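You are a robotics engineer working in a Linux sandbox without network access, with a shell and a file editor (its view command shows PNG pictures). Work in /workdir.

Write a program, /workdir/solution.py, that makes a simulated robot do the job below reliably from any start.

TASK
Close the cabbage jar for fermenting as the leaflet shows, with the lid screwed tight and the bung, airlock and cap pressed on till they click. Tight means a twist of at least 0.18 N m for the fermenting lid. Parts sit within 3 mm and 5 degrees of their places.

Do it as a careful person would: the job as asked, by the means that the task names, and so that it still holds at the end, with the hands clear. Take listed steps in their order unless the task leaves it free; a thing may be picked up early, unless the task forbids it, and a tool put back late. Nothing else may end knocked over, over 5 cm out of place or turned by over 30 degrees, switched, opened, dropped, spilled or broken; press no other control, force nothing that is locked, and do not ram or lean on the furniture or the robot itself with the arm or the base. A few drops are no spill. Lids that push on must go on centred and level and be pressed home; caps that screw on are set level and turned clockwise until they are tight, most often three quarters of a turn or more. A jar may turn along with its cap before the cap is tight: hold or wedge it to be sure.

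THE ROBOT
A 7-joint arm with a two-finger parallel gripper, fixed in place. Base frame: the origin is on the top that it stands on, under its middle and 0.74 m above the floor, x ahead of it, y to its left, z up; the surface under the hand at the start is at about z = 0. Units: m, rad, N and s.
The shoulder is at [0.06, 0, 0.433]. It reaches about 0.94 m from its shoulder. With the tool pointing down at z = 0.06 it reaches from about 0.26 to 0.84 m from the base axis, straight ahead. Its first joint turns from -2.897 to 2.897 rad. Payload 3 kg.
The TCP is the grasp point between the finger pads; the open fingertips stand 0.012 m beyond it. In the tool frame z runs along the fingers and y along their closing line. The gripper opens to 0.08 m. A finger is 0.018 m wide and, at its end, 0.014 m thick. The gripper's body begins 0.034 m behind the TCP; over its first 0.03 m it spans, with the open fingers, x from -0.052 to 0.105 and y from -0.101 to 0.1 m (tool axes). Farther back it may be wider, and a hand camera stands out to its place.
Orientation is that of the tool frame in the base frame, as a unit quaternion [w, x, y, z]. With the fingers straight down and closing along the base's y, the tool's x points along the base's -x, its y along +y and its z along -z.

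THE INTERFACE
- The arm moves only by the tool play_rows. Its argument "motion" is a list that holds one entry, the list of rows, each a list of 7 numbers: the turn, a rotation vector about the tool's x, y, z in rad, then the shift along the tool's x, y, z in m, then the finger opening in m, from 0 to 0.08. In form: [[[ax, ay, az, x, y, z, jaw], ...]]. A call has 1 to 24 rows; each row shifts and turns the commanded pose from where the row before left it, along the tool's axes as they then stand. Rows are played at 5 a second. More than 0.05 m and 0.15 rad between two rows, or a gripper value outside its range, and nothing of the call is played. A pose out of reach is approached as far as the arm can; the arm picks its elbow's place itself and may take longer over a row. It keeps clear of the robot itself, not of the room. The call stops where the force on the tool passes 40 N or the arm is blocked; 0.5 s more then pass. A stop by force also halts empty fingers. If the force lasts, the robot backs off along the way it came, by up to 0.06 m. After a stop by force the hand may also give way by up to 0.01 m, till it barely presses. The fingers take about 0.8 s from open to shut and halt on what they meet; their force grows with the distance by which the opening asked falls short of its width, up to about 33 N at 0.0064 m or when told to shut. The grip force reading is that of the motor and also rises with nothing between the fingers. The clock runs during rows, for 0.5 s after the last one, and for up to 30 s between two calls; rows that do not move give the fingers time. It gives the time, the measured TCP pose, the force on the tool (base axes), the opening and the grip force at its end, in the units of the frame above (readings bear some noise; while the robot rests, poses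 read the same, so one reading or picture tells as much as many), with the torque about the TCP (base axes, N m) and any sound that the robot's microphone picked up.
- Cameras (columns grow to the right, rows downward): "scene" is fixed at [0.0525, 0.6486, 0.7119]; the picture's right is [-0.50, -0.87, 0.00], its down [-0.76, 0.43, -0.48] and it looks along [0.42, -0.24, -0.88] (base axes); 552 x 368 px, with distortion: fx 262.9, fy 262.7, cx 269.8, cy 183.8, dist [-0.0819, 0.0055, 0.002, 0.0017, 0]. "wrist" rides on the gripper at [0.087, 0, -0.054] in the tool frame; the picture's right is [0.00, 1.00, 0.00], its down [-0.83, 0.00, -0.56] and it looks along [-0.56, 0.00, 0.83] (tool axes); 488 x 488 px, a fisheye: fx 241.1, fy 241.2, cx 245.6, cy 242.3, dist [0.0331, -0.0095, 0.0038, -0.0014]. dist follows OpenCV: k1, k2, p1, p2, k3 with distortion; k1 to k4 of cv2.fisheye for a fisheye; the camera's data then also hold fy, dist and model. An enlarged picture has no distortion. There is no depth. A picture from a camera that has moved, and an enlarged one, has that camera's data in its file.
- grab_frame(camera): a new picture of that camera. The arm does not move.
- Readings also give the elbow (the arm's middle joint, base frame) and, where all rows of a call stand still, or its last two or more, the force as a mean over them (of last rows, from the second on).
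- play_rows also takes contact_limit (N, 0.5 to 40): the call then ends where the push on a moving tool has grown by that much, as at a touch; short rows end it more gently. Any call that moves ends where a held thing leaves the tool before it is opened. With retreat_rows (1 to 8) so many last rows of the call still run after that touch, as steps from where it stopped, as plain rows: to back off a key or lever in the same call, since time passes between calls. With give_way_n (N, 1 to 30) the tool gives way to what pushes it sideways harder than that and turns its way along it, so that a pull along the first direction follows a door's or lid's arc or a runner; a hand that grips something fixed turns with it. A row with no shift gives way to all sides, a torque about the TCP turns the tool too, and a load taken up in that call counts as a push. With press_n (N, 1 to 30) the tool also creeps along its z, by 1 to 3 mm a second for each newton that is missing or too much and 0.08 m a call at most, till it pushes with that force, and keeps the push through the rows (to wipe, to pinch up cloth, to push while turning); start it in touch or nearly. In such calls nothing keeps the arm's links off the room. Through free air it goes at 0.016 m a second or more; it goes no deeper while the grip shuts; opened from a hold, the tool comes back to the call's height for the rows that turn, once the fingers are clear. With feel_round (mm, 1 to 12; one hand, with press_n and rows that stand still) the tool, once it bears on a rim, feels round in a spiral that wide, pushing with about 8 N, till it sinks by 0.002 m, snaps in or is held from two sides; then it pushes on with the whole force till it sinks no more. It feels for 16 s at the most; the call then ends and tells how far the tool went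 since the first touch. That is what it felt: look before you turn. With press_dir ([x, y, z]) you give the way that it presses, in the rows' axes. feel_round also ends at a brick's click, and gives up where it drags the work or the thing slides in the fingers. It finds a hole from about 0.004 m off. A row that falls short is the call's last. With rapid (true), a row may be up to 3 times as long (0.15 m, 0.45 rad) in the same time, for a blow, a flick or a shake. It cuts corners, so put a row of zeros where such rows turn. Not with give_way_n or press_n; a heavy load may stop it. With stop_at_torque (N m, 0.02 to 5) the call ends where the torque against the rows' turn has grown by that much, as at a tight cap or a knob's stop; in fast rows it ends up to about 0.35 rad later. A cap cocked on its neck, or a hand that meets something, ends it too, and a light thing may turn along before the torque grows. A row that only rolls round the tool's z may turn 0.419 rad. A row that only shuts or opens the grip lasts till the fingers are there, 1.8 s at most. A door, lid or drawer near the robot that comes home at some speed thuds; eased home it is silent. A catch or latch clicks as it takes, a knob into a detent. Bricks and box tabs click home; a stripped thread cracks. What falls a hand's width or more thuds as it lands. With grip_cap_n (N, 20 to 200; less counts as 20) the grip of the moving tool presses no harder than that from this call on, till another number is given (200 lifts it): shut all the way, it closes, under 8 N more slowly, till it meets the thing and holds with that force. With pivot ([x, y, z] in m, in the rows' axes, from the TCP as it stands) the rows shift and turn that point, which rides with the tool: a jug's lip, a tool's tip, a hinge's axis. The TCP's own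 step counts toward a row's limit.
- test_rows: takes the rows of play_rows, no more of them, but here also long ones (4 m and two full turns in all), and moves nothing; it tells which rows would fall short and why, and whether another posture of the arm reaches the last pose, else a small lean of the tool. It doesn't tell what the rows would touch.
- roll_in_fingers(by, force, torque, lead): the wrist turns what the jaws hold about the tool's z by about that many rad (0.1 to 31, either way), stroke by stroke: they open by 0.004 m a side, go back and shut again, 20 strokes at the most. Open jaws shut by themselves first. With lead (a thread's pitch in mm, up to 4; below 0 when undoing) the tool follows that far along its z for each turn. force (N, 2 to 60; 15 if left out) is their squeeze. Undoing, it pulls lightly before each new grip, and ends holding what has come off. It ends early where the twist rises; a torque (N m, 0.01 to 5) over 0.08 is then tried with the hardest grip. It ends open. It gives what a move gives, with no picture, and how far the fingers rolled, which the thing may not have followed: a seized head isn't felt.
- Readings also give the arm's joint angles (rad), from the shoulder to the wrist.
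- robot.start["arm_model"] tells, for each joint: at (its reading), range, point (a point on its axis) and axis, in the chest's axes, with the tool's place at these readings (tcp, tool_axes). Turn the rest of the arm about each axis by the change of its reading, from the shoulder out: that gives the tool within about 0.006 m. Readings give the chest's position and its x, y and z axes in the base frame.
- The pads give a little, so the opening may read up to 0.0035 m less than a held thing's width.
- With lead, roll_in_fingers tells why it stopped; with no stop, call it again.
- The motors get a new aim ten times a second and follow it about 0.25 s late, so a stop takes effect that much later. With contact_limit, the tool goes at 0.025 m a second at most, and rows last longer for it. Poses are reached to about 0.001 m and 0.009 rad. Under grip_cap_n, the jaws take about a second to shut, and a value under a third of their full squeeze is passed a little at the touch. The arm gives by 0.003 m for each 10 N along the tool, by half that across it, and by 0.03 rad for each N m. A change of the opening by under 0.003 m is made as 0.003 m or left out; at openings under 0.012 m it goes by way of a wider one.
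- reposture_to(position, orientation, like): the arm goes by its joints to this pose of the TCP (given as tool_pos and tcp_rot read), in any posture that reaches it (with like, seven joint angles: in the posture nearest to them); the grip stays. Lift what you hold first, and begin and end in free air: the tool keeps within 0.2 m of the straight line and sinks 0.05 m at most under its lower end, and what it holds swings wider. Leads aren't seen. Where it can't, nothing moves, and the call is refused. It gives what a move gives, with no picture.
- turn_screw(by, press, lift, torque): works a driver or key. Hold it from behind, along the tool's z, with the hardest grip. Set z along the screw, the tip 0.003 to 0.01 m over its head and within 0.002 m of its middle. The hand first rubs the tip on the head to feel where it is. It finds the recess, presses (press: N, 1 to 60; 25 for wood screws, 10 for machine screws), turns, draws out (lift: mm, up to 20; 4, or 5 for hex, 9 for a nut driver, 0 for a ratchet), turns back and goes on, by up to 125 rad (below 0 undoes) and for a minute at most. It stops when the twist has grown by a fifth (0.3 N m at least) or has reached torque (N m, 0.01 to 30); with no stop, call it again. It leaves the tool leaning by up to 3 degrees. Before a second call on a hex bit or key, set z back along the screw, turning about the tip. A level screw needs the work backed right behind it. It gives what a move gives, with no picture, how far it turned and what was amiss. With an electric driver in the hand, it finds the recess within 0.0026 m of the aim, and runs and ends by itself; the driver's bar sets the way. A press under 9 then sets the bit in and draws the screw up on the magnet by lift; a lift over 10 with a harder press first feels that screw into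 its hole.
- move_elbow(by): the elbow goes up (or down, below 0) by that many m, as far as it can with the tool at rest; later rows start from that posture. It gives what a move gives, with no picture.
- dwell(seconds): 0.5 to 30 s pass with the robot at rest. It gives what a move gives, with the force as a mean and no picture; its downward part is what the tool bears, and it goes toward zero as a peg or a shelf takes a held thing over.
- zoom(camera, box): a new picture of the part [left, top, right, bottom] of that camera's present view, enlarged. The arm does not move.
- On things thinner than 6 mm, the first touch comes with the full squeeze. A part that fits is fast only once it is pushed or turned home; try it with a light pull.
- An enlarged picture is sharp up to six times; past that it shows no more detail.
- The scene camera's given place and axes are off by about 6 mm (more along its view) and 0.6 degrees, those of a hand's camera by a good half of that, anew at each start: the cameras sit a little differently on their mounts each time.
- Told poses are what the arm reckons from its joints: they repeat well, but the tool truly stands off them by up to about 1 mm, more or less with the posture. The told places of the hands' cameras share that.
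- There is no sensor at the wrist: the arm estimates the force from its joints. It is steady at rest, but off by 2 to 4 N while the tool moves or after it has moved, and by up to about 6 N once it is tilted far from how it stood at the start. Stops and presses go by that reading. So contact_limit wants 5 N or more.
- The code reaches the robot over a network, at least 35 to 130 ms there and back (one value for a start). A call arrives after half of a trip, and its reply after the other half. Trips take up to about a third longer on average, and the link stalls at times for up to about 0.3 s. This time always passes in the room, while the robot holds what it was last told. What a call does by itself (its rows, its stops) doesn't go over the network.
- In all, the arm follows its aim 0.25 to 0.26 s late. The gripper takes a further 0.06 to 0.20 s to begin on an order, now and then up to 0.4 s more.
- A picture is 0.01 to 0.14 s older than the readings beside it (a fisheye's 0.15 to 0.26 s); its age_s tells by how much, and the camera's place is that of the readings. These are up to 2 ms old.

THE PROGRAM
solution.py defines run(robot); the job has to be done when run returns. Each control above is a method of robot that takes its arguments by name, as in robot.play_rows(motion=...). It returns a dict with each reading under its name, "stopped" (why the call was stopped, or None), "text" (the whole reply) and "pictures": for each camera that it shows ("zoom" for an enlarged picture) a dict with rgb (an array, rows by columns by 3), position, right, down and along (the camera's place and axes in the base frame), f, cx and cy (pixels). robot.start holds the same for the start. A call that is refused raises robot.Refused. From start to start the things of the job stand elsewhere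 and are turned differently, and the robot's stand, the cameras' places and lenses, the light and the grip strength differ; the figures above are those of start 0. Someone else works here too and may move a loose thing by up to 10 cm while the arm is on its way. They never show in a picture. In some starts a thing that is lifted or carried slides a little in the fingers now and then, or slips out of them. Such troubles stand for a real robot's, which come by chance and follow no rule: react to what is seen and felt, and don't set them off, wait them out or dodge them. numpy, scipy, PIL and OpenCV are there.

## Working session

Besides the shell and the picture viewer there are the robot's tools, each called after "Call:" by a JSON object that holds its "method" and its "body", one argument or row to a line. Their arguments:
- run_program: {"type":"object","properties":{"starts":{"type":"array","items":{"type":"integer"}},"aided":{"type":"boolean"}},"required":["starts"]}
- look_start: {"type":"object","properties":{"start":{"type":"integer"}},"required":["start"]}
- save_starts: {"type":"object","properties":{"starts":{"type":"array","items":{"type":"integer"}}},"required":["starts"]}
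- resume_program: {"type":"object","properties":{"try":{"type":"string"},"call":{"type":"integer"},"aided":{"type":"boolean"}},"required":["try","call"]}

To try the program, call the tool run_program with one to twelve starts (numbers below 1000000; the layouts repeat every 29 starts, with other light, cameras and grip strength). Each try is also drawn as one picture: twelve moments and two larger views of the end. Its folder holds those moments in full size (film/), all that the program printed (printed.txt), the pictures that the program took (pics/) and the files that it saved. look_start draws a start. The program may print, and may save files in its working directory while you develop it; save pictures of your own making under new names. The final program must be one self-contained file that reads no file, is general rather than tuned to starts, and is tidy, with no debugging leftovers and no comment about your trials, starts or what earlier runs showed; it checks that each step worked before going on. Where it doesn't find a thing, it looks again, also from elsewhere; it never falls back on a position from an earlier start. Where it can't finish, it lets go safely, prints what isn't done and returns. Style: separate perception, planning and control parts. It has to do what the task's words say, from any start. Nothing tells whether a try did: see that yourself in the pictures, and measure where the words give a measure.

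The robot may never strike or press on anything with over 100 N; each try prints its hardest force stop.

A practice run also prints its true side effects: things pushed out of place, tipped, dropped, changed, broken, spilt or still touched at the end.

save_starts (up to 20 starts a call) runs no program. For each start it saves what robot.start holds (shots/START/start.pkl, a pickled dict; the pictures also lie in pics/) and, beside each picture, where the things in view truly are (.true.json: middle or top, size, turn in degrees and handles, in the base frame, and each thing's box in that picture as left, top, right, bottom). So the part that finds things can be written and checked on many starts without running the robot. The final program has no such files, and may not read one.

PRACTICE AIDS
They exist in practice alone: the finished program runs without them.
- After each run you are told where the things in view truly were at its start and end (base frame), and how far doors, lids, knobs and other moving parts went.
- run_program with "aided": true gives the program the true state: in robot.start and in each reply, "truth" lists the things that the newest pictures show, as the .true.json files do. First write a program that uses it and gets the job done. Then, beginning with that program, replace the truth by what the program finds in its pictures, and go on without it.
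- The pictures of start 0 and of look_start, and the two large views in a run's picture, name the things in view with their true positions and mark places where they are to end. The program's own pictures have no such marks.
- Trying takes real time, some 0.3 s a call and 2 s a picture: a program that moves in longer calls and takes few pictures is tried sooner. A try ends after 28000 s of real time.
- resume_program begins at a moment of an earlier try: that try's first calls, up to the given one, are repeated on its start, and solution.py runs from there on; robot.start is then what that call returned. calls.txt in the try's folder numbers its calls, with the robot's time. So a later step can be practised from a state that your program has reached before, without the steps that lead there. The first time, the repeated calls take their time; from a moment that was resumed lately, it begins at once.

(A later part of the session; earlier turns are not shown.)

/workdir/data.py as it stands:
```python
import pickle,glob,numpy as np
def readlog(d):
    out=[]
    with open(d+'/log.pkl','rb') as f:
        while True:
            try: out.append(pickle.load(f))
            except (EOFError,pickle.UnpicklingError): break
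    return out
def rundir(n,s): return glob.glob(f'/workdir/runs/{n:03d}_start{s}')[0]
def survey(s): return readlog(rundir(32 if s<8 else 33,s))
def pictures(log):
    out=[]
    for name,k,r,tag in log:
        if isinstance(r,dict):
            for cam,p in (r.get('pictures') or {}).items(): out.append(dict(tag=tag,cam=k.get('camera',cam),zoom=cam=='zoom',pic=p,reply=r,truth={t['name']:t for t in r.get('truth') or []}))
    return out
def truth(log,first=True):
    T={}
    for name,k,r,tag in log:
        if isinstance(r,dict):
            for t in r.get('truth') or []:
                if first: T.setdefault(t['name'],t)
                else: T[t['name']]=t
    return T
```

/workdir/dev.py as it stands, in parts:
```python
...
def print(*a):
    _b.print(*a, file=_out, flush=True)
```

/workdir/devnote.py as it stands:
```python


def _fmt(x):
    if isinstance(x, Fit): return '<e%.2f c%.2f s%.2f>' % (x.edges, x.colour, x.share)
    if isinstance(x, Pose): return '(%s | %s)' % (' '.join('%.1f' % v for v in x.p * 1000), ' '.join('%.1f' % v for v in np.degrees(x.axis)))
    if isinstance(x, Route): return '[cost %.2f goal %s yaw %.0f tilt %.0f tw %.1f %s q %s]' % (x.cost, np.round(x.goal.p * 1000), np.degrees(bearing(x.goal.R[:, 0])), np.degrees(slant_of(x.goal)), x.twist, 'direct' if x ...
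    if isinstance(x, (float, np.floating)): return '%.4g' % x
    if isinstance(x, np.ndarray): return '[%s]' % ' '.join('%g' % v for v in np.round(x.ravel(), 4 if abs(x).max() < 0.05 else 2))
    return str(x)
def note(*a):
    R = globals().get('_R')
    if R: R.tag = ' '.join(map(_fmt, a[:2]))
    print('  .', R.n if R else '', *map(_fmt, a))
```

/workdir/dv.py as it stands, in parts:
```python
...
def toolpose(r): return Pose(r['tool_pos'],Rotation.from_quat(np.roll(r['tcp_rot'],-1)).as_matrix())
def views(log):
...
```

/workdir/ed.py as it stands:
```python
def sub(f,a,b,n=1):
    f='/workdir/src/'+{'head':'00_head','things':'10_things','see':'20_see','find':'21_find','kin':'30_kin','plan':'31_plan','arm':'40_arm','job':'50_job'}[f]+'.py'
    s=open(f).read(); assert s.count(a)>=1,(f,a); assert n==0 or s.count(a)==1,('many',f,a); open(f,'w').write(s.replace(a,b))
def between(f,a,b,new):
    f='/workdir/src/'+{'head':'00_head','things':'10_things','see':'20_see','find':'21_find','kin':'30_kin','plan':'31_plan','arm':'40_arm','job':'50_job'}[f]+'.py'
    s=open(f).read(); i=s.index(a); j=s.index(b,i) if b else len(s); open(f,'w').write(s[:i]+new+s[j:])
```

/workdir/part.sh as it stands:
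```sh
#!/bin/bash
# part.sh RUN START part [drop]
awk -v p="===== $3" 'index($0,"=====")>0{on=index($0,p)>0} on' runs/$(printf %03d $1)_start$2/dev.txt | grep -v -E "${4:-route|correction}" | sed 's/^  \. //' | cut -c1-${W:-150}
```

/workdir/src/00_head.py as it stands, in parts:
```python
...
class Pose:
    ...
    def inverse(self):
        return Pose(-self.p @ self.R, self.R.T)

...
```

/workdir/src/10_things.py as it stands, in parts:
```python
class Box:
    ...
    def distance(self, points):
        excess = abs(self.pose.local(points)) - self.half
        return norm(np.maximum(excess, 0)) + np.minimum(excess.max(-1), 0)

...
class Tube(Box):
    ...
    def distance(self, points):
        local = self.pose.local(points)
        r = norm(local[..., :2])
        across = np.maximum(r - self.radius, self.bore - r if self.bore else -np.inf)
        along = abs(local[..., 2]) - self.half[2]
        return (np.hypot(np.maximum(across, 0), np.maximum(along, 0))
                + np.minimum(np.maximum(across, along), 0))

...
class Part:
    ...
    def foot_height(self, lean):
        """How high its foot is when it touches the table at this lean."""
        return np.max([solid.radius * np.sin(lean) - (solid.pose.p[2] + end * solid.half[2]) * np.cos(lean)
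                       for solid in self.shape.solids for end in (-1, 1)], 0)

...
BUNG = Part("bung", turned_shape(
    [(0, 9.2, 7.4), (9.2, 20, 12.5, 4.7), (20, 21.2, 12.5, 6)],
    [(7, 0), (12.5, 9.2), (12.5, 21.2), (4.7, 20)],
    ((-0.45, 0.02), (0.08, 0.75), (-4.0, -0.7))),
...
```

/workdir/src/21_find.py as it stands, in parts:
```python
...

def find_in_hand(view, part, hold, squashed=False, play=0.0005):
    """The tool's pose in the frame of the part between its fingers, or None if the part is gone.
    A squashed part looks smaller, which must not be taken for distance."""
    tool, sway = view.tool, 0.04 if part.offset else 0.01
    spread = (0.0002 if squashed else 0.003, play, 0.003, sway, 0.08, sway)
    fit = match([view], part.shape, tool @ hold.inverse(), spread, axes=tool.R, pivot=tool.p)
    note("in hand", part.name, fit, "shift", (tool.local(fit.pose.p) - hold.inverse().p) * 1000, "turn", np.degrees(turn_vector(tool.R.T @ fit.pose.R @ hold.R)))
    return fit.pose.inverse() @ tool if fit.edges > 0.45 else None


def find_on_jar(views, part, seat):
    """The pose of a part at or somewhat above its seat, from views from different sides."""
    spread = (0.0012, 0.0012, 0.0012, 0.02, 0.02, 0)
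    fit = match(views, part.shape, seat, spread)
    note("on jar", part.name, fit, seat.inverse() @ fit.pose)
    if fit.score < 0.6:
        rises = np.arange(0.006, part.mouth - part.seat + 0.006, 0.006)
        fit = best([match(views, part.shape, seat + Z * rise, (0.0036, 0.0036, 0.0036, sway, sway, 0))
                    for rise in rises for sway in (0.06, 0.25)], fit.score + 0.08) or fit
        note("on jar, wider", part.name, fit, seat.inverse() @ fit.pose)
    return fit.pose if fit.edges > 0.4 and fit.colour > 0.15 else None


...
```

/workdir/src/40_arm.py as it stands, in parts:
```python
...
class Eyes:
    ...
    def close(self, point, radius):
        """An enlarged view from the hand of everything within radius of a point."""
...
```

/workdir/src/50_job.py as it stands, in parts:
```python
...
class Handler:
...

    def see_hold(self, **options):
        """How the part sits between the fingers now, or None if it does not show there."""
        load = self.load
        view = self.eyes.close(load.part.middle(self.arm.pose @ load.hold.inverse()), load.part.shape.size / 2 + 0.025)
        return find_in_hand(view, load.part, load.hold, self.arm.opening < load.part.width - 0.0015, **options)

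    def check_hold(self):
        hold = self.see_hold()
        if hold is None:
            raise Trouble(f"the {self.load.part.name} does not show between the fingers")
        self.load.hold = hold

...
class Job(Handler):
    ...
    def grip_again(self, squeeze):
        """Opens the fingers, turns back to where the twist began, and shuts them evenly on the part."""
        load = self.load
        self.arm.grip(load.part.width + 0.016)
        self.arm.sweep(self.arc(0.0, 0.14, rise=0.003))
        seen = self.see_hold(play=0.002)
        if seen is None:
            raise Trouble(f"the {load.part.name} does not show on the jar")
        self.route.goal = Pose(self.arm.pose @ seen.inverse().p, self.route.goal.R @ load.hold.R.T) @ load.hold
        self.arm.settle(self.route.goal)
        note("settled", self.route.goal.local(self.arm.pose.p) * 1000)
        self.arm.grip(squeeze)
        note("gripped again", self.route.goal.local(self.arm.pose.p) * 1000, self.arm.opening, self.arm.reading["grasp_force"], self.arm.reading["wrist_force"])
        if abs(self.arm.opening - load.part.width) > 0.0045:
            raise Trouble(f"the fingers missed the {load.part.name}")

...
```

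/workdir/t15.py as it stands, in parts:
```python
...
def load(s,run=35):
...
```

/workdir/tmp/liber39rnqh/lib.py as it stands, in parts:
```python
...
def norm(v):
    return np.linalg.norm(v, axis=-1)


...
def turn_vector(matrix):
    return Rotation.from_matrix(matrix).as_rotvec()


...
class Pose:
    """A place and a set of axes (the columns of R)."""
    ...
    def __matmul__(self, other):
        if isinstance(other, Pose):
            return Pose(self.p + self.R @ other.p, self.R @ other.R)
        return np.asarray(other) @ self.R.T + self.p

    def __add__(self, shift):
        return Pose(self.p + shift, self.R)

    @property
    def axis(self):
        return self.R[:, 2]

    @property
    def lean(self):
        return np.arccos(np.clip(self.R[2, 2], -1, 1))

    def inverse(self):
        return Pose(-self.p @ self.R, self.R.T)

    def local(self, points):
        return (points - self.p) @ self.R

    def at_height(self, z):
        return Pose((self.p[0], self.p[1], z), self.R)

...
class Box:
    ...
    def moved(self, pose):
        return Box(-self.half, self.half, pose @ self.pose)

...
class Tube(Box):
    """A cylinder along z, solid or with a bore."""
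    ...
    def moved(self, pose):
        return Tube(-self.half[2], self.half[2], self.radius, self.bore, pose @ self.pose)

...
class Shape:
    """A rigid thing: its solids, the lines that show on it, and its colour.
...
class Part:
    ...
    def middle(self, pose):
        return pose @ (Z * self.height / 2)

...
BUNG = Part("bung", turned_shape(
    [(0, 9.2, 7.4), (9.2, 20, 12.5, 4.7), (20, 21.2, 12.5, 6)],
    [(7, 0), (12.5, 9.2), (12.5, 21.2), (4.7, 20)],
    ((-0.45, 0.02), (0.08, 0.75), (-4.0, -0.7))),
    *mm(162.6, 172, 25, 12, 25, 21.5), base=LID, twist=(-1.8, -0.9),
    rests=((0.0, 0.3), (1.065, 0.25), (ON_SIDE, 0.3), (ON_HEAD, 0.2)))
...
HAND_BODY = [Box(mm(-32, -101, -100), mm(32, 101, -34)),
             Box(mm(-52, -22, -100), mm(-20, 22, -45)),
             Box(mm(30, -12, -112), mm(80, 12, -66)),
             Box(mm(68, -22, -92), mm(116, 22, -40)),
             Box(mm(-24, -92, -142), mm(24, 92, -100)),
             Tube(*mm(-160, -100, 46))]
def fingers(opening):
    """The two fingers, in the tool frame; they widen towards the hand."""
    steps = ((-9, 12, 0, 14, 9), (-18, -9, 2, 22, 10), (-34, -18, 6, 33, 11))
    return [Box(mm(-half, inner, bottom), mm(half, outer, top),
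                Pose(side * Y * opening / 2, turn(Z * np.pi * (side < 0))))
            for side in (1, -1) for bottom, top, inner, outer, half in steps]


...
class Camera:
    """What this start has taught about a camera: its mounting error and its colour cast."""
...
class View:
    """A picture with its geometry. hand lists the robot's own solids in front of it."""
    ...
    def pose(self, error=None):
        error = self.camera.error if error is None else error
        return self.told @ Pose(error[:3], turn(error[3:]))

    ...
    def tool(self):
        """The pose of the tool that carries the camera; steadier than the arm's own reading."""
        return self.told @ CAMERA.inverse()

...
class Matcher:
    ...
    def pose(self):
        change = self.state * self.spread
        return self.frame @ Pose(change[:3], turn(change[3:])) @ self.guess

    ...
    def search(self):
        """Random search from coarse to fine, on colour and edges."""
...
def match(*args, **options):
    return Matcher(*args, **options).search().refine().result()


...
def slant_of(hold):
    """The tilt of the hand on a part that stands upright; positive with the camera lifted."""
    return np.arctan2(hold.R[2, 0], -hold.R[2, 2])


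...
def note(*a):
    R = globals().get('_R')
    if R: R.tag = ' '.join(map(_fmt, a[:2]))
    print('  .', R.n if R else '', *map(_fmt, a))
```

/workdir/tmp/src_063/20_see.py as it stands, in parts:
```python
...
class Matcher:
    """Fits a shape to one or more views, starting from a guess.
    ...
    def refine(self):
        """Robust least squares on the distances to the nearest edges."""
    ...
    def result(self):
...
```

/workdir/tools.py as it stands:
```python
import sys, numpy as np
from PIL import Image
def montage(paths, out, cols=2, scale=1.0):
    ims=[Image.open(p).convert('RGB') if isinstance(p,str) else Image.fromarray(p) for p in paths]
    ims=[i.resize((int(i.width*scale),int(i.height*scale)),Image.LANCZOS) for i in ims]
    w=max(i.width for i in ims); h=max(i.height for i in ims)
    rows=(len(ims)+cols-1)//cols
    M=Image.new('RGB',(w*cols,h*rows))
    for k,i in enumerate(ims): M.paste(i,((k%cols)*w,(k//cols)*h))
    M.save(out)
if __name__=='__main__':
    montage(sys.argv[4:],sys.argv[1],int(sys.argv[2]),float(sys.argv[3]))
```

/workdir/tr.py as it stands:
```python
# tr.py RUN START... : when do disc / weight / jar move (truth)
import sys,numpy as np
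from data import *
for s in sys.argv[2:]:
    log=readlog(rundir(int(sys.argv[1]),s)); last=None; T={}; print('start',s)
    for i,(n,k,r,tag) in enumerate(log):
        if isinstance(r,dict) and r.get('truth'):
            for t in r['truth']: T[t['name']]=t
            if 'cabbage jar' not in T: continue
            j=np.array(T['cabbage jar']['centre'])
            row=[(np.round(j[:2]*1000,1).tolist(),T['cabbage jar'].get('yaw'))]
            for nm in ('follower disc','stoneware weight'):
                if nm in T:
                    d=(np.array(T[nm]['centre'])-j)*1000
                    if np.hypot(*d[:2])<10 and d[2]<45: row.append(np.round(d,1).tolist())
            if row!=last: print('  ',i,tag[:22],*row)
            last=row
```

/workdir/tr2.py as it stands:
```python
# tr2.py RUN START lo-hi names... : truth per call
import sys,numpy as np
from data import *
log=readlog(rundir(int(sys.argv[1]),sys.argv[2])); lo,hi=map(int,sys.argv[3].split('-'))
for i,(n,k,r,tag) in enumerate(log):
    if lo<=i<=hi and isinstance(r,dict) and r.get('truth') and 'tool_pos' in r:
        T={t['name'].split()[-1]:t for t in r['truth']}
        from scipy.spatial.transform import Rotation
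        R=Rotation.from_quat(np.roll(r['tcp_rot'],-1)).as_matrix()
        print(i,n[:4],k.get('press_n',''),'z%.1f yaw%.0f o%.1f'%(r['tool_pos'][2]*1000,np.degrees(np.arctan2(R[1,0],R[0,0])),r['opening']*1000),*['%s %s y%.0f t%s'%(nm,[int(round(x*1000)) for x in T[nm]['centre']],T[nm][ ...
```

```bash
cd /workdir && python - <<'E'
from ed import *
sub('things','''    @property
    def size(self):
        return max(norm(points).max() for points, _ in self.lines)
''','''    @property
    def size(self):
        return max(norm(points).max() for points, _ in self.lines)

    def narrowed(self, scale):
        """This round shape with all its radii scaled."""
        return Shape([Tube(-s.half[2], s.half[2], scale * s.radius, scale * s.bore, s.pose) for s in self.solids],
                     [(points * (scale, scale, 1), tangents) for points, tangents in self.lines], self.colour)
''')
E
cat > t48.py <<'E'
from dv import *
from lib import _fmt
import re,pickle,os
f='tmp/bungviews.pkl'
if not os.path.exists(f):
  out=[]
  for d in sorted(glob.glob('runs/05[69]*_start*')+glob.glob('runs/06[34]*_start*')):
    txt=open(d+'/dev.txt').read(); log=readlog(d); T={}; wood=None
    m=re.search(r'holder \((\S+) (\S+) (\S+) .*\[(.*)\]',txt); err=np.array(m.group(4).split(),float)
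    V=views(log[:12]); cam=V[1].camera; cam.error=err
    for n in map(int,re.findall(r'\. (\d+) in hand bung',txt)):
        T=truth(log[:n+1],False); r=[e[2] for e in log[:n+1] if isinstance(e[2],dict) and 'tool_pos' in e[2]][-1]
        if r['opening']<0.03: out.append((d[5:],n,log[n][2]['pictures']['zoom'],cam.wood,err,r,T['rubber bung']))
  pickle.dump(out,open(f,'wb'))
res={}
for d,n,pic,wood,err,r,t in pickle.load(open(f,'rb')):
    cam=Camera(); cam.error=err; cam.wood_seen=[wood]; tp=toolpose(r)
    v=View(pic,cam,[s.moved(tp) for s in HAND_BODY[:2]+fingers(r['opening'])]); tool=v.tool
    c=np.array(t['centre']); guess=tool@Pose((0,0,0.025),np.diag([1,-1,-1.]))
    if abs(slant_of(tool))>0.05 or norm(tool.local(c)-(0,0,0.0144))>0.006: continue
    line='%s %d o%.1f true t%d z%.1f |'%(d,n,r['opening']*1000,t['tilt'],tool.local(c)[2]*1000)
    for dl in (0,0.0005,0.001):
        fit=match([v],BUNG.shape.narrowed(min(1,(r['opening']+dl)/0.025)),guess,(0.0003,0.0005,0.003,0.01,0.08,0.01),axes=tool.R,pivot=tool.p)
        tv=np.degrees(turn_vector(tool.R.T@fit.pose.R@guess.R.T@tool.R)); m=tool.local(BUNG.middle(fit.pose))*1000
        line+=' e%.2f x%4.1f z%.1f t%4.1f |'%(fit.edges,m[0],m[2],tv[1]); res.setdefault(dl,[]).append((fit.edges,m[0]-tool.local(c)[0]*1000,m[2]-tool.local(c)[2]*1000,abs(tv[1])-t['tilt']))
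    print(line)
for dl,l in res.items(): print(dl,np.mean(l,0).round(2),np.std(l,0).round(2))
E
python t48.py
```

```text
056_start6 225 o23.0 true t1 z15.6 | e0.44 x 0.0 z14.2 t-0.9 | e0.56 x-0.0 z14.3 t-1.3 | e0.72 x-0.2 z14.5 t-1.1 |
056_start7 220 o24.3 true t0 z14.3 | e0.53 x-0.2 z14.0 t-1.2 | e0.58 x 0.2 z13.9 t 0.1 | e0.56 x-0.0 z14.1 t 0.3 |
056_start8 238 o24.2 true t0 z14.2 | e0.58 x-0.4 z13.7 t-1.8 | e0.60 x-0.0 z13.7 t-0.6 | e0.60 x-0.4 z13.9 t-0.3 |
059_start11 246 o22.6 true t1 z13.9 | e0.67 x-0.0 z13.8 t-2.4 | e0.74 x-0.4 z14.2 t-2.3 | e0.75 x-0.4 z14.2 t-1.5 |
059_start12 228 o24.0 true t0 z14.6 | e0.63 x-0.2 z14.5 t-1.4 | e0.74 x 0.2 z14.3 t-0.3 | e0.73 x-0.4 z14.7 t 0.2 |
059_start13 200 o24.3 true t0 z14.7 | e0.64 x-0.3 z14.7 t-1.3 | e0.61 x 0.2 z14.6 t 0.1 | e0.61 x-0.0 z14.7 t 0.3 |
059_start14 252 o24.5 true t1 z14.2 | e0.62 x-0.0 z14.5 t-0.8 | e0.63 x 0.1 z14.5 t 0.1 | e0.63 x 0.1 z14.5 t 0.1 |
063_start11 232 o24.4 true t0 z14.9 | e0.78 x-0.2 z14.8 t-1.6 | e0.71 x-0.0 z14.8 t-0.2 | e0.72 x-0.1 z14.9 t-0.2 |
063_start9 200 o21.5 true t0 z14.9 | e0.30 x 2.1 z12.2 t 7.9 | e0.29 x 1.1 z13.7 t 3.4 | e0.35 x 1.0 z13.5 t 3.0 |
063_start9 226 o23.0 true t0 z16.8 | e0.38 x 1.0 z15.0 t 2.7 | e0.47 x 0.1 z16.1 t-1.5 | e0.59 x-0.0 z16.2 t-1.7 |
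064_start29 207 o24.4 true t2 z14.9 | e0.74 x 0.1 z14.3 t-0.8 | e0.73 x 0.1 z14.4 t 0.3 | e0.73 x 0.0 z14.4 t 0.5 |
064_start30 209 o23.0 true t0 z16.8 | e0.35 x 0.9 z14.7 t 1.9 | e0.49 x-0.0 z15.7 t-1.6 | e0.57 x-0.0 z15.8 t-1.4 |
064_start33 241 o24.1 true t0 z14.6 | e0.59 x-0.2 z14.5 t-1.5 | e0.69 x-0.0 z14.5 t-0.7 | e0.61 x-0.1 z14.6 t-0.0 |
064_start34 253 o24.1 true t0 z15.2 | e0.61 x-0.4 z14.3 t-2.1 | e0.66 x 0.1 z14.1 t-0.6 | e0.66 x-0.4 z14.5 t-0.3 |
064_start35 209 o23.0 true t1 z14.9 | e0.33 x 0.9 z13.4 t 2.9 | e0.42 x-0.0 z14.5 t-1.4 | e0.58 x-0.3 z14.7 t-1.8 |
064_start35 250 o23.0 true t1 z14.2 | e0.50 x 0.1 z13.8 t-0.7 | e0.62 x-0.2 z14.1 t-1.4 | e0.70 x-0.4 z14.3 t-1.1 |
064_start35 296 o23.0 true t2 z10.3 | e0.35 x 0.8 z9.4 t 2.2 | e0.52 x-0.3 z10.6 t-2.7 | e0.61 x-0.5 z10.8 t-2.7 |
064_start36 224 o22.3 true t0 z14.4 | e0.63 x 0.2 z13.5 t-1.9 | e0.73 x-0.1 z13.8 t-2.0 | e0.78 x-0.5 z14.1 t-1.9 |
064_start36 255 o22.3 true t0 z13.3 | e0.56 x 0.1 z12.5 t-1.6 | e0.62 x-0.2 z12.8 t-1.8 | e0.68 x-0.6 z13.1 t-1.9 |
064_start36 286 o24.1 true t0 z15.0 | e0.54 x-0.1 z14.1 t-1.0 | e0.76 x 0.2 z14.0 t-0.5 | e0.69 x-0.1 z14.3 t-0.0 |
064_start37 242 o23.5 true t0 z13.7 | e0.51 x 0.2 z13.7 t-1.0 | e0.62 x 0.1 z13.8 t-1.5 | e0.76 x-0.2 z14.0 t-1.1 |
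064_start37 258 o22.4 true t5 z11.7 | e0.45 x 1.6 z11.4 t 4.6 | e0.53 x 1.2 z11.7 t 3.3 | e0.62 x 1.2 z11.8 t 3.7 |
064_start37 431 o24.2 true t0 z15.0 | e0.54 x-0.0 z14.7 t-1.1 | e0.74 x 0.0 z14.7 t-0.6 | e0.73 x 0.3 z14.6 t 0.2 |
0 [ 0.53 -0.01 -0.71  1.37] [0.13 0.77 0.74 1.67]
0.0005 [ 0.61 -0.17 -0.4   0.63] [0.12 0.61 0.48 1.1 ]
0.001 [ 0.65 -0.35 -0.25  0.49] [0.09 0.58 0.48 1.  ]
```

```bash
cd /workdir && cat > t49.py <<'E'
from dv import *
import pickle
def scaled(sh,sr,sz):
    return Shape([Tube((s.pose.p[2]-s.half[2])*sz,(s.pose.p[2]+s.half[2])*sz,sr*s.radius,sr*s.bore) for s in sh.solids],[(p*(sr,sr,sz),t) for p,t in sh.lines],sh.colour)
for d,n,pic,wood,err,r,t in pickle.load(open('tmp/bungviews.pkl','rb')):
    if t['tilt']>0: continue
    cam=Camera(); cam.error=err; cam.wood_seen=[wood]; tp=toolpose(r)
    v=View(pic,cam,[s.moved(tp) for s in HAND_BODY[:2]+fingers(r['opening'])]); tool=v.tool
    c=np.array(t['centre']); guess=tool@Pose((0,0,tool.local(c)[2]+0.0106),np.diag([1,-1,-1.]))
    if abs(slant_of(tool))>0.05 or norm(tool.local(c)-(0,0,0.0144))>0.006: continue
    out=[]
    for sr in np.arange(0.86,1.01,0.02):
        for sz in (0.88,0.91,0.94,0.97,1,1.03):
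            fit=Matcher([v],scaled(BUNG.shape,sr,sz),guess+(1-sz)*0.0106*Z,(0.0003,0.0005,0.002,0.005,0.005,0.005),axes=tool.R,pivot=tool.p).refine().refine().result()
            out.append((round(fit.edges,2),round(sr,2),sz))
    print(d,n,'o%.1f f%.1f'%(r['opening']*1000,r['grasp_force']),*['e%.2f r%.2f z%.2f |'%o for o in sorted(out)[::-1][:3]])
E
python t49.py
```

```text
056_start7 220 o24.3 f9.7 e0.68 r1.00 z0.97 | e0.65 r1.00 z0.94 | e0.64 r0.98 z1.00 |
056_start8 238 o24.2 f12.8 e0.70 r1.00 z0.97 | e0.66 r1.00 z0.94 | e0.64 r0.98 z0.97 |
059_start12 228 o24.0 f11.6 e0.83 r1.00 z0.97 | e0.80 r1.00 z0.94 | e0.80 r0.98 z0.97 |
059_start13 200 o24.3 f12.8 e0.69 r1.00 z0.97 | e0.65 r1.00 z0.94 | e0.65 r0.98 z0.97 |
063_start11 232 o24.4 f10.3 e0.83 r1.00 z0.97 | e0.80 r1.00 z0.94 | e0.76 r0.98 z0.97 |
063_start9 200 o21.5 f2.2 e0.69 r0.96 z1.00 | e0.69 r0.96 z0.97 | e0.67 r1.00 z0.97 |
063_start9 226 o23.0 f5.2 e0.76 r1.00 z0.97 | e0.74 r0.98 z1.00 | e0.72 r1.00 z0.94 |
064_start30 209 o23.0 f7.7 e0.76 r1.00 z0.97 | e0.71 r1.00 z0.94 | e0.68 r0.98 z1.00 |
064_start33 241 o24.1 f12.1 e0.72 r1.00 z0.97 | e0.67 r1.00 z0.94 | e0.67 r0.98 z1.00 |
064_start34 253 o24.1 f12.6 e0.75 r1.00 z0.97 | e0.72 r1.00 z0.94 | e0.71 r0.98 z0.97 |
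064_start36 224 o22.3 f3.4 e0.74 r0.94 z0.97 | e0.73 r0.94 z1.00 | e0.73 r0.92 z1.00 |
064_start36 255 o22.3 f3.3 e0.62 r0.96 z0.97 | e0.61 r0.94 z0.97 | e0.60 r0.90 z1.00 |
064_start36 286 o24.1 f11.5 e0.78 r1.00 z0.97 | e0.76 r1.00 z0.94 | e0.72 r0.98 z1.00 |
064_start37 242 o23.5 f10.0 e0.83 r1.00 z0.97 | e0.79 r0.98 z1.00 | e0.76 r1.00 z1.03 |
064_start37 431 o24.2 f12.5 e0.77 r1.00 z0.97 | e0.73 r1.00 z1.03 | e0.72 r1.00 z1.00 |
```

```bash
cd /workdir && cat > t50.py <<'E'
from dv import *
import pickle
def scaled(sh,sr,sz):
    return Shape([Tube((s.pose.p[2]-s.half[2])*sz,(s.pose.p[2]+s.half[2])*sz,sr*s.radius,sr*s.bore) for s in sh.solids],[(p*(sr,sr,sz),t) for p,t in sh.lines],sh.colour)
res={}
for d,n,pic,wood,err,r,t in pickle.load(open('tmp/bungviews.pkl','rb')):
    cam=Camera(); cam.error=err; cam.wood_seen=[wood]; tp=toolpose(r)
    v=View(pic,cam,[s.moved(tp) for s in HAND_BODY[:2]+fingers(r['opening'])]); tool=v.tool
    c=np.array(t['centre']); guess=tool@Pose((0,0,0.025),np.diag([1,-1,-1.]))
    if abs(slant_of(tool))>0.05 or norm(tool.local(c)-(0,0,0.0144))>0.006: continue
    line='%s %d o%.1f true t%d z%.1f |'%(d,n,r['opening']*1000,t['tilt'],tool.local(c)[2]*1000)
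    for sz,sw in ((1,0.08),(0.97,0.08),(0.97,0.03)):
        fits=[(match([v],scaled(BUNG.shape,sr,sz),guess,(0.0003,0.0005,0.003,0.01,sw,0.01),axes=tool.R,pivot=tool.p),sr) for sr in (1,0.96,0.92)]
        fit,sr=max(fits,key=lambda f:f[0].edges+0.5*f[1])
        tv=np.degrees(turn_vector(tool.R.T@fit.pose.R@guess.R.T@tool.R)); m=tool.local(BUNG.middle(fit.pose))*1000
        line+=' s%.2f e%.2f x%4.1f z%.1f t%4.1f |'%(sr,fit.edges,m[0],m[2],tv[1]); res.setdefault((sz,sw),[]).append((fit.edges,m[0]-tool.local(c)[0]*1000,m[2]-tool.local(c)[2]*1000,abs(tv[1])-t['tilt']))
    print(line)
print(t['size'])
for dl,l in res.items(): print(dl,np.mean(l,0).round(2),np.std(l,0).round(2))
E
python t50.py
```

```text
056_start6 225 o23.0 true t1 z15.6 | s1.00 e0.70 x-0.2 z14.7 t 0.5 | s1.00 e0.79 x-0.0 z13.9 t 0.5 | s1.00 e0.79 x-0.0 z13.9 t 0.5 |
056_start7 220 o24.3 true t0 z14.3 | s1.00 e0.56 x-0.0 z14.1 t 0.3 | s1.00 e0.68 x 0.1 z13.4 t 0.3 | s1.00 e0.68 x 0.1 z13.4 t 0.3 |
056_start8 238 o24.2 true t0 z14.2 | s1.00 e0.60 x-0.4 z13.9 t-0.3 | s1.00 e0.70 x-0.2 z13.2 t-0.3 | s1.00 e0.70 x-0.2 z13.2 t-0.3 |
059_start11 246 o22.6 true t1 z13.9 | s0.96 e0.72 x-0.6 z14.4 t-1.1 | s0.96 e0.77 x-0.1 z13.6 t-0.5 | s0.96 e0.77 x-0.1 z13.5 t-0.4 |
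059_start12 228 o24.0 true t0 z14.6 | s1.00 e0.73 x-0.4 z14.7 t 0.2 | s1.00 e0.83 x-0.2 z14.0 t 0.2 | s1.00 e0.83 x-0.2 z14.0 t 0.2 |
059_start13 200 o24.3 true t0 z14.7 | s1.00 e0.61 x-0.0 z14.7 t 0.3 | s1.00 e0.70 x-0.0 z14.1 t 0.1 | s1.00 e0.70 x-0.0 z14.1 t 0.1 |
059_start14 252 o24.5 true t1 z14.2 | s1.00 e0.63 x 0.1 z14.5 t 0.1 | s1.00 e0.68 x 0.3 z13.8 t 0.3 | s1.00 e0.68 x 0.3 z13.8 t 0.3 |
063_start11 232 o24.4 true t0 z14.9 | s1.00 e0.72 x-0.1 z14.9 t-0.2 | s1.00 e0.86 x-0.0 z14.2 t-0.2 | s1.00 e0.86 x-0.0 z14.2 t-0.2 |
063_start9 200 o21.5 true t0 z14.9 | s0.96 e0.70 x-0.3 z14.9 t-1.4 | s1.00 e0.67 x-0.0 z14.3 t 0.3 | s1.00 e0.66 x-0.0 z14.3 t 0.3 |
063_start9 226 o23.0 true t0 z16.8 | s1.00 e0.65 x 0.0 z16.4 t-0.0 | s1.00 e0.76 x 0.0 z15.8 t-0.1 | s1.00 e0.76 x 0.0 z15.8 t-0.1 |
064_start29 207 o24.4 true t2 z14.9 | s1.00 e0.73 x 0.0 z14.4 t 0.5 | s1.00 e0.83 x-0.0 z13.8 t 0.2 | s1.00 e0.83 x-0.0 z13.8 t 0.2 |
064_start30 209 o23.0 true t0 z16.8 | s1.00 e0.64 x 0.0 z15.9 t-0.1 | s1.00 e0.76 x 0.1 z15.3 t-0.1 | s1.00 e0.76 x 0.1 z15.3 t-0.1 |
064_start33 241 o24.1 true t0 z14.6 | s1.00 e0.61 x-0.1 z14.6 t-0.0 | s1.00 e0.72 x 0.0 z14.0 t 0.0 | s1.00 e0.72 x 0.0 z14.0 t 0.0 |
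064_start34 253 o24.1 true t0 z15.2 | s1.00 e0.66 x-0.4 z14.5 t-0.3 | s1.00 e0.75 x-0.3 z13.8 t-0.3 | s1.00 e0.75 x-0.2 z13.8 t-0.3 |
064_start35 209 o23.0 true t1 z14.9 | s0.96 e0.58 x-0.3 z14.7 t-1.8 | s1.00 e0.64 x-0.2 z14.3 t-0.3 | s1.00 e0.65 x-0.2 z14.3 t-0.2 |
064_start35 250 o23.0 true t1 z14.2 | s0.96 e0.70 x-0.4 z14.3 t-1.1 | s1.00 e0.73 x-0.1 z13.7 t 0.9 | s1.00 e0.73 x-0.2 z13.7 t 0.8 |
064_start35 296 o23.0 true t2 z10.3 | s1.00 e0.62 x-0.5 z11.0 t-1.8 | s1.00 e0.74 x-0.4 z10.3 t-1.7 | s1.00 e0.74 x-0.3 z10.3 t-1.7 |
064_start36 224 o22.3 true t0 z14.4 | s0.92 e0.74 x-0.3 z13.9 t-2.0 | s0.96 e0.72 x-0.0 z13.3 t-0.2 | s0.96 e0.72 x-0.0 z13.3 t-0.2 |
064_start36 255 o22.3 true t0 z13.3 | s0.92 e0.67 x-0.4 z12.9 t-1.9 | s0.96 e0.57 x-0.2 z12.4 t-0.6 | s0.96 e0.62 x-0.1 z12.3 t-0.0 |
064_start36 286 o24.1 true t0 z15.0 | s1.00 e0.69 x-0.1 z14.3 t-0.0 | s1.00 e0.78 x 0.0 z13.6 t 0.0 | s1.00 e0.78 x 0.0 z13.6 t-0.0 |
064_start37 242 o23.5 true t0 z13.7 | s1.00 e0.78 x 0.1 z13.9 t-0.2 | s1.00 e0.83 x 0.3 z13.2 t-0.0 | s1.00 e0.83 x 0.3 z13.2 t-0.0 |
064_start37 258 o22.4 true t5 z11.7 | s0.96 e0.79 x 1.0 z11.9 t 4.1 | s1.00 e0.87 x 1.4 z11.2 t 5.7 | s1.00 e0.88 x 1.3 z11.2 t 5.6 |
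064_start37 431 o24.2 true t0 z15.0 | s1.00 e0.73 x 0.3 z14.6 t 0.2 | s1.00 e0.78 x 0.3 z14.0 t 0.2 | s1.00 e0.78 x 0.3 z14.0 t 0.2 |
[0.025, 0.025, 0.021]
(1, 0.08) [ 0.68 -0.39 -0.16  0.19] [0.06 0.56 0.43 0.78]
(0.97, 0.08) [ 0.75 -0.24 -0.82 -0.04] [0.07 0.56 0.42 0.52]
(0.97, 0.03) [ 0.75 -0.24 -0.82 -0.08] [0.07 0.55 0.42 0.5 ]
```

```bash
cd /workdir && python - <<'E'
from ed import *
between('find','def find_in_hand','def find_on_jar','''def find_in_hand(view, part, hold, gripped):
    """The tool's pose in the frame of the part between its fingers, or None if the part is gone.
    The bung shrinks in the grip, which must not be taken for distance."""
    tool, sway, squashed = view.tool, 0.04 if part.offset else 0.01, gripped and part is BUNG
    spread = (0.0003 if squashed else 0.003, 0.0005 if gripped else 0.002, 0.003, sway, 0.08, sway)
    fits = {scale: match([view], part.shape.narrowed(scale), tool @ hold.inverse(), spread, axes=tool.R, pivot=tool.p)
            for scale in ((1.0, 0.96, 0.92) if squashed else (1.0,))}
    fit = fits[max(fits, key=lambda scale: fits[scale].edges + scale / 2)]
    note("in hand", part.name, fit, "shift", (tool.local(fit.pose.p) - hold.inverse().p) * 1000, "turn", np.degrees(turn_vector(tool.R.T @ fit.pose.R @ hold.R)))
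    return fit.pose.inverse() @ tool if fit.edges > 0.45 else None


''')
sub('things','[(7, 0), (12.5, 9.2), (12.5, 21.2), (4.7, 20)]','[(7, 0), (12.5, 9.2), (12.5, 20.6), (4.7, 19.6)]')
between('job','    def see_hold(self','    def check_hold','''    def see_hold(self, gripped=True):
        """How the part sits between the fingers now, or None if it does not show there."""
        part, hold = self.load.part, self.load.hold
        view = self.eyes.close(part.middle(self.arm.pose @ hold.inverse()), part.shape.size / 2 + 0.025)
        return find_in_hand(view, part, hold, gripped)

''')
sub('job','self.see_hold(play=0.002)','self.see_hold(gripped=False)')
E
cat > t50.py <<'E'
from dv import *
import pickle,lib
res=[]
for d,n,pic,wood,err,r,t in pickle.load(open('tmp/bungviews.pkl','rb')):
    cam=Camera(); cam.error=err; cam.wood_seen=[wood]; tp=toolpose(r)
    v=View(pic,cam,[s.moved(tp) for s in HAND_BODY[:2]+fingers(r['opening'])]); tool=v.tool
    c=np.array(t['centre']); guess=tool@Pose((0,0,0.025),np.diag([1,-1,-1.]))
    if abs(slant_of(tool))>0.05 or norm(tool.local(c)-(0,0,0.0144))>0.006: continue
    got=[]; lib.note=lambda *a:got.append(a)
    h=find_in_hand(v,BUNG,guess.inverse()@tool,True); fit=got[0][2]; m=tool.local(BUNG.middle(fit.pose))*1000
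    res.append((fit.edges,m[0]-tool.local(c)[0]*1000,m[2]-tool.local(c)[2]*1000,got[0][-1][1],t['tilt']))
res=np.array(res); print(res.T.round(2)); print(res.mean(0).round(2),res.std(0).round(2))
E
python t50.py
```

```text
[[ 0.6   0.6   0.55  0.68  0.62  0.62  0.56  0.81  0.62  0.7   0.76  0.71
   0.61  0.71  0.53  0.62  0.65  0.64  0.53  0.72  0.74  0.73  0.68]
 [-0.33 -0.66 -0.36 -0.97 -0.53 -0.03 -0.49 -0.41 -0.65 -0.32 -0.21 -1.6
  -0.7   0.22 -0.14  1.12  0.12 -0.67 -0.95 -1.31  0.06  0.13 -0.2 ]
 [-1.37 -0.71 -0.69 -0.03 -0.31 -0.44 -0.3  -0.5  -0.49 -0.87 -0.91 -1.33
  -0.54 -1.24 -0.36 -0.55  0.23 -0.99 -0.67 -1.22 -0.19 -0.   -0.71]
 [-1.69 -0.49 -2.65 -0.5  -2.66 -0.46  0.16 -0.7  -0.44 -0.32 -0.1  -0.63
  -0.18 -1.38 -1.93 -0.47 -2.3  -1.41 -0.31 -0.69  0.12  2.63 -0.15]
 [ 1.    0.    0.    1.    0.    0.    1.    0.    0.    0.    2.    0.
   0.    0.    1.    1.    2.    0.    0.    0.    0.    5.    0.  ]]
[ 0.65 -0.39 -0.62 -0.72  0.61] [0.07 0.55 0.42 1.1  1.13]
```

```bash
cd /workdir && python - <<'E'
from ed import *
sub('things','[(7, 0), (12.5, 9.2), (12.5, 20.6), (4.7, 19.6)]','[(7, 0.6), (12.5, 9.5), (12.5, 21.2), (4.7, 20)]')
sub('things','[(0, 9.2, 7.4), (9.2, 20, 12.5, 4.7), (20, 21.2, 12.5, 6)]','[(0, 0.6, 6.4), (0.6, 9.5, 7.4), (9.5, 20, 12.5, 4.7), (20, 21.2, 12.5, 6)]')
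E
python t50.py; python - <<'E'
from dv import *
for l in np.arange(0.9,1.25,0.02): print(round(l,2),round((BUNG.foot_height(l)+0.0125*np.cos(l))*1000,2),end=' | ')
E
```

```text
[[ 0.79  0.68  0.7   0.77  0.8   0.69  0.7   0.85  0.66  0.77  0.83  0.76
   0.72  0.75  0.64  0.74  0.74  0.71  0.6   0.78  0.8   0.89  0.77]
 [-0.04 -0.54 -0.17 -0.85 -0.2   0.05 -0.41 -0.32 -0.72 -0.22 -0.1  -1.45
  -0.67  0.39  0.05  0.92  0.27 -0.68 -0.75 -1.18  0.22  0.65 -0.01]
 [-1.05 -0.24 -0.31  0.29  0.    0.09  0.2  -0.03  0.04 -0.39 -0.45 -0.92
   0.03 -0.78  0.03  0.2   0.64 -0.52 -0.39 -0.78  0.18  0.15 -0.34]
 [ 0.5   0.32 -0.26 -0.39  0.23  0.1   0.26 -0.21  0.38 -0.09  0.21 -0.07
  -0.02 -0.3  -0.24  0.84 -1.74 -0.1  -0.11  0.02 -0.04  5.67  0.2 ]
 [ 1.    0.    0.    1.    0.    0.    1.    0.    0.    0.    2.    0.
   0.    0.    1.    1.    2.    0.    0.    0.    0.    5.    0.  ]]
[ 0.75 -0.25 -0.19  0.22  0.61] [0.07 0.55 0.42 1.25 1.13]
0.9 13.19 | 0.92 13.1 | 0.94 12.99 | 0.96 12.89 | 0.98 12.77 | 1.0 12.66 | 1.02 12.53 | 1.04 12.41 | 1.06 12.37 | 1.08 12.44 | 1.1 12.5 | 1.12 12.56 | 1.14 12.61 | 1.16 12.66 | 1.18 12.7 | 1.2 12.74 | 1.22 12.77 | 1.24 12.8 | 
```

```bash
cd /workdir && python tr.py 64 37 | cut -c1-130; ./part.sh 64 37 bung "route|correction|located" | tail -32; python tr2.py 64 37 448-458 bung lid disc jar; ./part.sh 64 32 "rim seal" "correction" | head -20
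```

```text
start 37
   0  ([506.0, 216.0], -135.0)
   52 at mouth [-0.29 -0.42  ([506.0, 216.0], -135.0) [-1.0, 0.0, 41.0]
   106 at mouth [0.05 0.07 50 ([506.0, 216.0], -135.0) [-1.0, 0.0, 41.0] [0.0, 0.0, 43.0]
   107 at mouth [0.05 0.07 50 ([506.0, 216.0], -135.0) [-1.0, 0.0, 41.0] [0.0, 0.0, 40.0]
   108 lowered [0.05 -0.63 -0 ([506.0, 216.0], -135.0) [-1.0, 0.0, 40.0] [1.0, 0.0, 40.0]
   197 at mouth [-0.14 0.05 2 ([505.0, 215.0], -135.0) [0.0, 1.0, 40.0] [1.0, 0.0, 40.0]
   198 lowered [-0.24 -1.15 7 ([505.0, 216.0], -135.0) [0.0, 0.0, 40.0] [1.0, 0.0, 40.0]
   199 twist 2.345 ([505.0, 216.0], -135.0) [0.0, 0.0, 41.0] [1.0, 0.0, 40.0]
   200 twist 2.35 ([505.0, 216.0], -135.0) [0.0, 1.0, 41.0] [1.0, 0.0, 40.0]
   201 twist 0.5381 ([505.0, 216.0], -135.0) [0.0, 0.0, 40.0] [1.0, 0.0, 40.0]
   212 twist 2.345 ([506.0, 216.0], -140.0) [-1.0, 0.0, 40.0] [1.0, 0.0, 40.0]
   263 at mouth [-0.17 0.21 1 ([506.0, 216.0], -140.0) [-1.0, 1.0, 40.0] [0.0, 0.0, 40.0]
   279 at mouth [0.01 0.59 11 ([506.0, 216.0], -140.0) [-2.0, 1.0, 40.0] [0.0, 0.0, 40.0]
   281 at mouth [0.01 0.59 11 ([506.0, 216.0], -140.0) [-1.0, 1.0, 40.0] [0.0, 0.0, 40.0]
   287 lowered [-0.39 0.59 8. ([506.0, 216.0], -140.0) [-2.0, 1.0, 40.0] [0.0, 0.0, 40.0]
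   295 at mouth [0.16 0.25 12 ([506.0, 216.0], -140.0) [-2.0, 1.0, 41.0] [-1.0, 0.0, 40.0]
   296 at mouth [0.16 0.25 12 ([506.0, 216.0], -140.0) [-3.0, 0.0, 40.0] [-2.0, 0.0, 40.0]
   311 at mouth [-0.78 0.52 1 ([506.0, 216.0], -140.0) [-4.0, 0.0, 40.0] [-3.0, 1.0, 40.0]
   312 at mouth [-0.78 0.52 1 ([506.0, 216.0], -140.0) [-4.0, 1.0, 40.0] [-3.0, 1.0, 40.0]
   313 at mouth [-0.78 0.52 1 ([506.0, 216.0], -140.0) [-4.0, 0.0, 40.0] [-3.0, 1.0, 40.0]
   319 lowered [0.62 -0.68 8. ([505.0, 216.0], -140.0) [-4.0, 2.0, 41.0] [-4.0, 2.0, 40.0]
   320 lowered [0.62 -0.68 8. ([506.0, 216.0], -140.0) [-6.0, 2.0, 40.0] [-5.0, 2.0, 40.0]
   328 at mouth [0.09 -0.24 1 ([506.0, 216.0], -140.0) [0.0, -3.0, 40.0] [1.0, -3.0, 40.0]
   329 at mouth [0.09 -0.24 1 ([506.0, 216.0], -140.0) [2.0, -5.0, 40.0] [3.0, -5.0, 40.0]
   343 at mouth [-0.09 -0.07  ([506.0, 216.0], -140.0) [-3.0, -2.0, 40.0] [-3.0, 0.0, 40.0]
   346 pressed 10 ([506.0, 216.0], -140.0) [-3.0, -1.0, 40.0] [-3.0, 0.0, 40.0]
   351 lowered [0.61 -0.97 8. ([506.0, 216.0], -140.0) [-4.0, -1.0, 40.0] [-3.0, 0.0, 40.0]
   352 lowered [0.61 -0.97 8. ([506.0, 216.0], -140.0) [-3.0, -2.0, 40.0] [-3.0, 0.0, 40.0]
   359 at mouth [0.46 -0.68 1 ([506.0, 216.0], -140.0) [-4.0, -1.0, 40.0] [-4.0, 0.0, 40.0]
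   361 at mouth [0.46 -0.68 1 ([506.0, 216.0], -140.0) [-5.0, -1.0, 40.0] [-4.0, -1.0, 40.0]
   364 pressed 20 ([506.0, 216.0], -140.0) [-4.0, -1.0, 40.0] [-4.0, -1.0, 40.0]
   366 pressed 30 ([506.0, 216.0], -140.0) [-5.0, -1.0, 40.0] [-4.0, -1.0, 40.0]
   367 lowered [0.76 1.22 8.6 ([506.0, 216.0], -140.0) [-5.0, -2.0, 40.0] [-4.0, -1.0, 40.0]
   391 at mouth [0.58 -0.39 1 ([506.0, 216.0], -140.0) [-6.0, -1.0, 40.0] [-5.0, -1.0, 40.0]
   399 lowered [1.58 -0.59 8. ([506.0, 216.0], -140.0) [-6.0, -1.0, 40.0] [-5.0, 0.0, 40.0]
   400 lowered [1.58 -0.59 8. ([506.0, 216.0], -140.0) [-6.0, -1.0, 40.0] [-6.0, 0.0, 40.0]
   442 pressed 25 ([506.0, 216.0], -140.0) [-6.0, -1.0, 40.0] [-5.0, 0.0, 40.0]
   443 pressed 30 ([506.0, 216.0], -140.0) [-6.0, -1.0, 40.0] [-6.0, 0.0, 40.0]
   452 turned -0.2 ([506.0, 216.0], -140.0) [-6.0, -1.0, 40.0] [-5.0, 0.0, 40.0]
   470 route [cost 0.59 goal  ([506.0, 216.0], -140.0) [-6.0, -1.0, 40.0] [-6.0, 0.0, 40.0]
   529 pressed 15 ([506.0, 216.0], -140.0) [-6.0, -1.0, 40.0] [-5.0, 0.0, 40.0]
   530 pressed 20 ([506.0, 216.0], -140.0) [-6.0, -1.0, 40.0] [-6.0, 0.0, 40.0]
   600 pressed 10 ([506.0, 216.0], -140.0) [-6.0, -1.0, 40.0] [-5.0, 0.0, 40.0]
   601 pressed 15 ([506.0, 216.0], -140.0) [-6.0, -1.0, 40.0] [-6.0, 0.0, 40.0]
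386 in hand bung <e0.68 c0.94 s0.72> shift [0.14 -0.03 -0.05] turn [0.08 0.42 -0.01]
390 at mouth [0.58 -0.39 12.55] 0.001816
393 pressed 10 [1.44 -0.43 9.05] [0.9, -0.6, 11.7] False
394 pressed 15 [1.54 -0.43 7.85] [0.3, -0.6, 14.6] False
395 pressed 20 [1.64 -0.33 6.75] [-0.9, -1.4, 19.2] False
396 pressed 25 [1.64 -0.33 6.55] [-2.7, -2.2, 24.2] False
397 pressed 30 [1.64 -0.33 6.55] [-4.3, -2.8, 29.0] False
398 eased [1.54 -0.53 8.45] [1.3, 0.6, 11.0]
398 lowered [1.58 -0.59 8.45] [1.3, 0.6, 11.0] False
bung: the bung does not go on
419 close look bung <e0.98 c0.96 s1.00> 0.0<e0.98 c0.96 s1.00> 1.1<e0.40 c0.69 s1.00> 1.6<e0.40 c0.63 s1.00> 3.1<e0.35 c0.67 s1.00>
423 gripped bung 0.0224 4.3 [-0.0005 0.0003 0.0004]
431 in hand bung <e0.72 c0.75 s0.89> shift [0.55 0.11 0.08] turn [0.18 0.25 -0]
435 at mouth [-0 -0.14 11.01] 0.002395
438 pressed 10 [0.22 -0.24 0.1] [-3.2, -1.2, 9.4] False
439 pressed 15 [0.32 -0.24 0.1] [-5.2, -1.9, 14.4] False
440 pressed 20 [0.42 -0.24 0.1] [-7.0, -3.0, 19.5] False
441 pressed 25 [0.42 -0.24 0.1] [-5.5, -2.8, 23.1] False
442 pressed 30 [0.52 -0.24 0] [-7.4, -3.9, 27.8] False
443 eased [0.82 -0.34 -0.1] [0.7, -0.4, 8.3]
443 lowered [0.8 -0.24 -0.09] [0.7, -0.4, 8.3] False
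447 in hand bung <e0.77 c0.75 s1.00> shift [-1.1 -0.02 -0.66] turn [-0.04 0.24 0]
449 settled [0.24 0.01 -0.24]
450 gripped again [0.25 0.01 -0.14] 0.0244 7 [-0.8, 0.2, -0.1]
451 turned -0.2 [-0.32 -0.14 0.14] [0.3, 0.7, -0.7] 7.7 False
452 turned -0.4 [0.69 -0.31 0.14] [-1.9, -2.2, 0.5] 7 True
453 eased [0.69 -0.31 0.14] [-1.8, -1.5, 0.1]
bung: the bung does not click
462 on jar bung <e0.95 c0.98 s1.00> (0.1 -0.1 0.3 | -0.6 -0.2 57.3)
470 gripped bung 0.0231 7.1 [0.0004 -0.0002 0.0003]
471 eased [0.39 -0.21 0.31] [4.5, 0.0, -0.4]
480 on jar bung <e0.95 c0.98 s1.00> (-0.1 -0.0 0.4 | -0.4 -0.2 57.3)
448 play  z188.5 yaw150 o40.7 bung [506, 216, 173] y-128 t0 lid [506, 216, 151] y-85 t0 disc [500, 215, 119] y-157 t0 jar [506, 216, 79] y-140 t0 
449 play  z188.3 yaw150 o40.7 bung [506, 216, 173] y-128 t0 lid [506, 216, 151] y-85 t0 disc [500, 215, 119] y-157 t0 jar [506, 216, 79] y-140 t0 
450 play  z188.2 yaw150 o24.4 bung [506, 216, 173] y-128 t0 lid [506, 216, 151] y-85 t0 disc [500, 215, 119] y-157 t0 jar [506, 216, 79] y-140 t0 
451 play  z188.2 yaw162 o24.4 bung [506, 216, 173] y-116 t0 lid [506, 216, 151] y-85 t0 disc [500, 215, 119] y-157 t0 jar [506, 216, 79] y-140 t0 
452 play  z188.2 yaw173 o24.4 bung [506, 216, 174] y-105 t2 lid [506, 216, 151] y-85 t0 disc [500, 215, 119] y-157 t0 jar [506, 216, 79] y-140 t0 snap
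453 play  z188.2 yaw173 o24.4 bung [506, 216, 174] y-105 t2 lid [506, 216, 151] y-85 t0 disc [500, 215, 119] y-157 t0 jar [506, 216, 79] y-140 t0 pop
454 play  z188.1 yaw173 o37.4 bung [506, 216, 174] y-96 t1 lid [506, 216, 151] y-85 t0 disc [500, 215, 119] y-157 t0 jar [506, 216, 79] y-140 t0 snap
455 play  z214.1 yaw173 o37.4 bung [506, 216, 174] y-96 t1 lid [506, 216, 151] y-85 t0 disc [500, 215, 119] y-157 t0 jar [506, 216, 79] y-140 t0 
456 play  z355.1 yaw173 o37.4 bung [506, 216, 174] y-96 t1 lid [506, 216, 151] y-85 t0 disc [500, 215, 119] y-157 t0 jar [506, 216, 79] y-140 t0 
457 repo  z343.3 yaw-90 o37.4 bung [506, 216, 174] y-96 t1 lid [506, 216, 151] y-85 t0 disc [500, 215, 119] y-157 t0 jar [506, 216, 79] y-140 t0 
458 dwel  z343.4 yaw-90 o37.4 bung [506, 216, 174] y-96 t1 lid [506, 216, 151] y-85 t0 disc [500, 215, 119] y-157 t0 jar [506, 216, 79] y-140 t0 
98 ===== rim seal
98 route [cost 2.55 goal [755. 428.  18.] yaw 15 tilt 17 tw 0.0 direct q [ 0.6  0.7 -0.1  1.3 -0.1  0.8 -2.8]]
107 close look rim seal <e0.07 c0.08 s0.88>
108 route [cost 0.42 goal [408. 236. 400.] yaw -146 tilt 13 tw 0.0 direct q [ 0.6 -0.2  0.   2.4  0.   1.2  0. ]]
111 located rim seal <e0.68 c0.97 s1.00> (785.9 508.6 -0.0 | 0.0 0.0 57.3) 1
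rim seal: the hand finds no clear way
112 route [cost 0.42 goal [404. 241. 400.] yaw -145 tilt 13 tw 0.0 direct q [ 0.6 -0.2  0.   2.4  0.   1.2  0. ]]
115 located rim seal <e0.68 c0.98 s1.00> (787.4 509.5 11.0 | 0.0 0.0 -57.3) 1
rim seal: the hand finds no clear way
116 route [cost 0.42 goal [404. 241. 400.] yaw -145 tilt 13 tw 0.0 direct q [ 0.6 -0.2  0.   2.4  0.   1.2  0. ]]
119 located rim seal <e0.48 c0.98 s1.00> (785.7 508.7 0.0 | 0.0 0.0 57.3) 1
rim seal: the hand finds no clear way
120 route [cost 0.42 goal [404. 241. 400.] yaw -145 tilt 13 tw 0.0 direct q [ 0.6 -0.2  0.   2.4  0.   1.2  0. ]]
123 located rim seal <e0.27 c0.98 s1.00> (785.6 508.6 0.0 | 0.0 0.0 57.3) 1
rim seal: the hand finds no clear way
124 route [cost 0.42 goal [404. 241. 400.] yaw -145 tilt 13 tw 0.0 direct q [ 0.6 -0.2  0.   2.4  0.   1.2  0. ]]
127 located rim seal <e0.08 c0.98 s1.00> (785.8 508.7 0.0 | 0.0 0.0 57.3) 1
rim seal: the hand finds no clear way
128 route [cost 0.42 goal [404. 241. 400.] yaw -145 tilt 13 tw 0.0 direct q [ 0.6 -0.2  0.   2.4  0.   1.2  0. ]]
131 located rim seal None None 1
```

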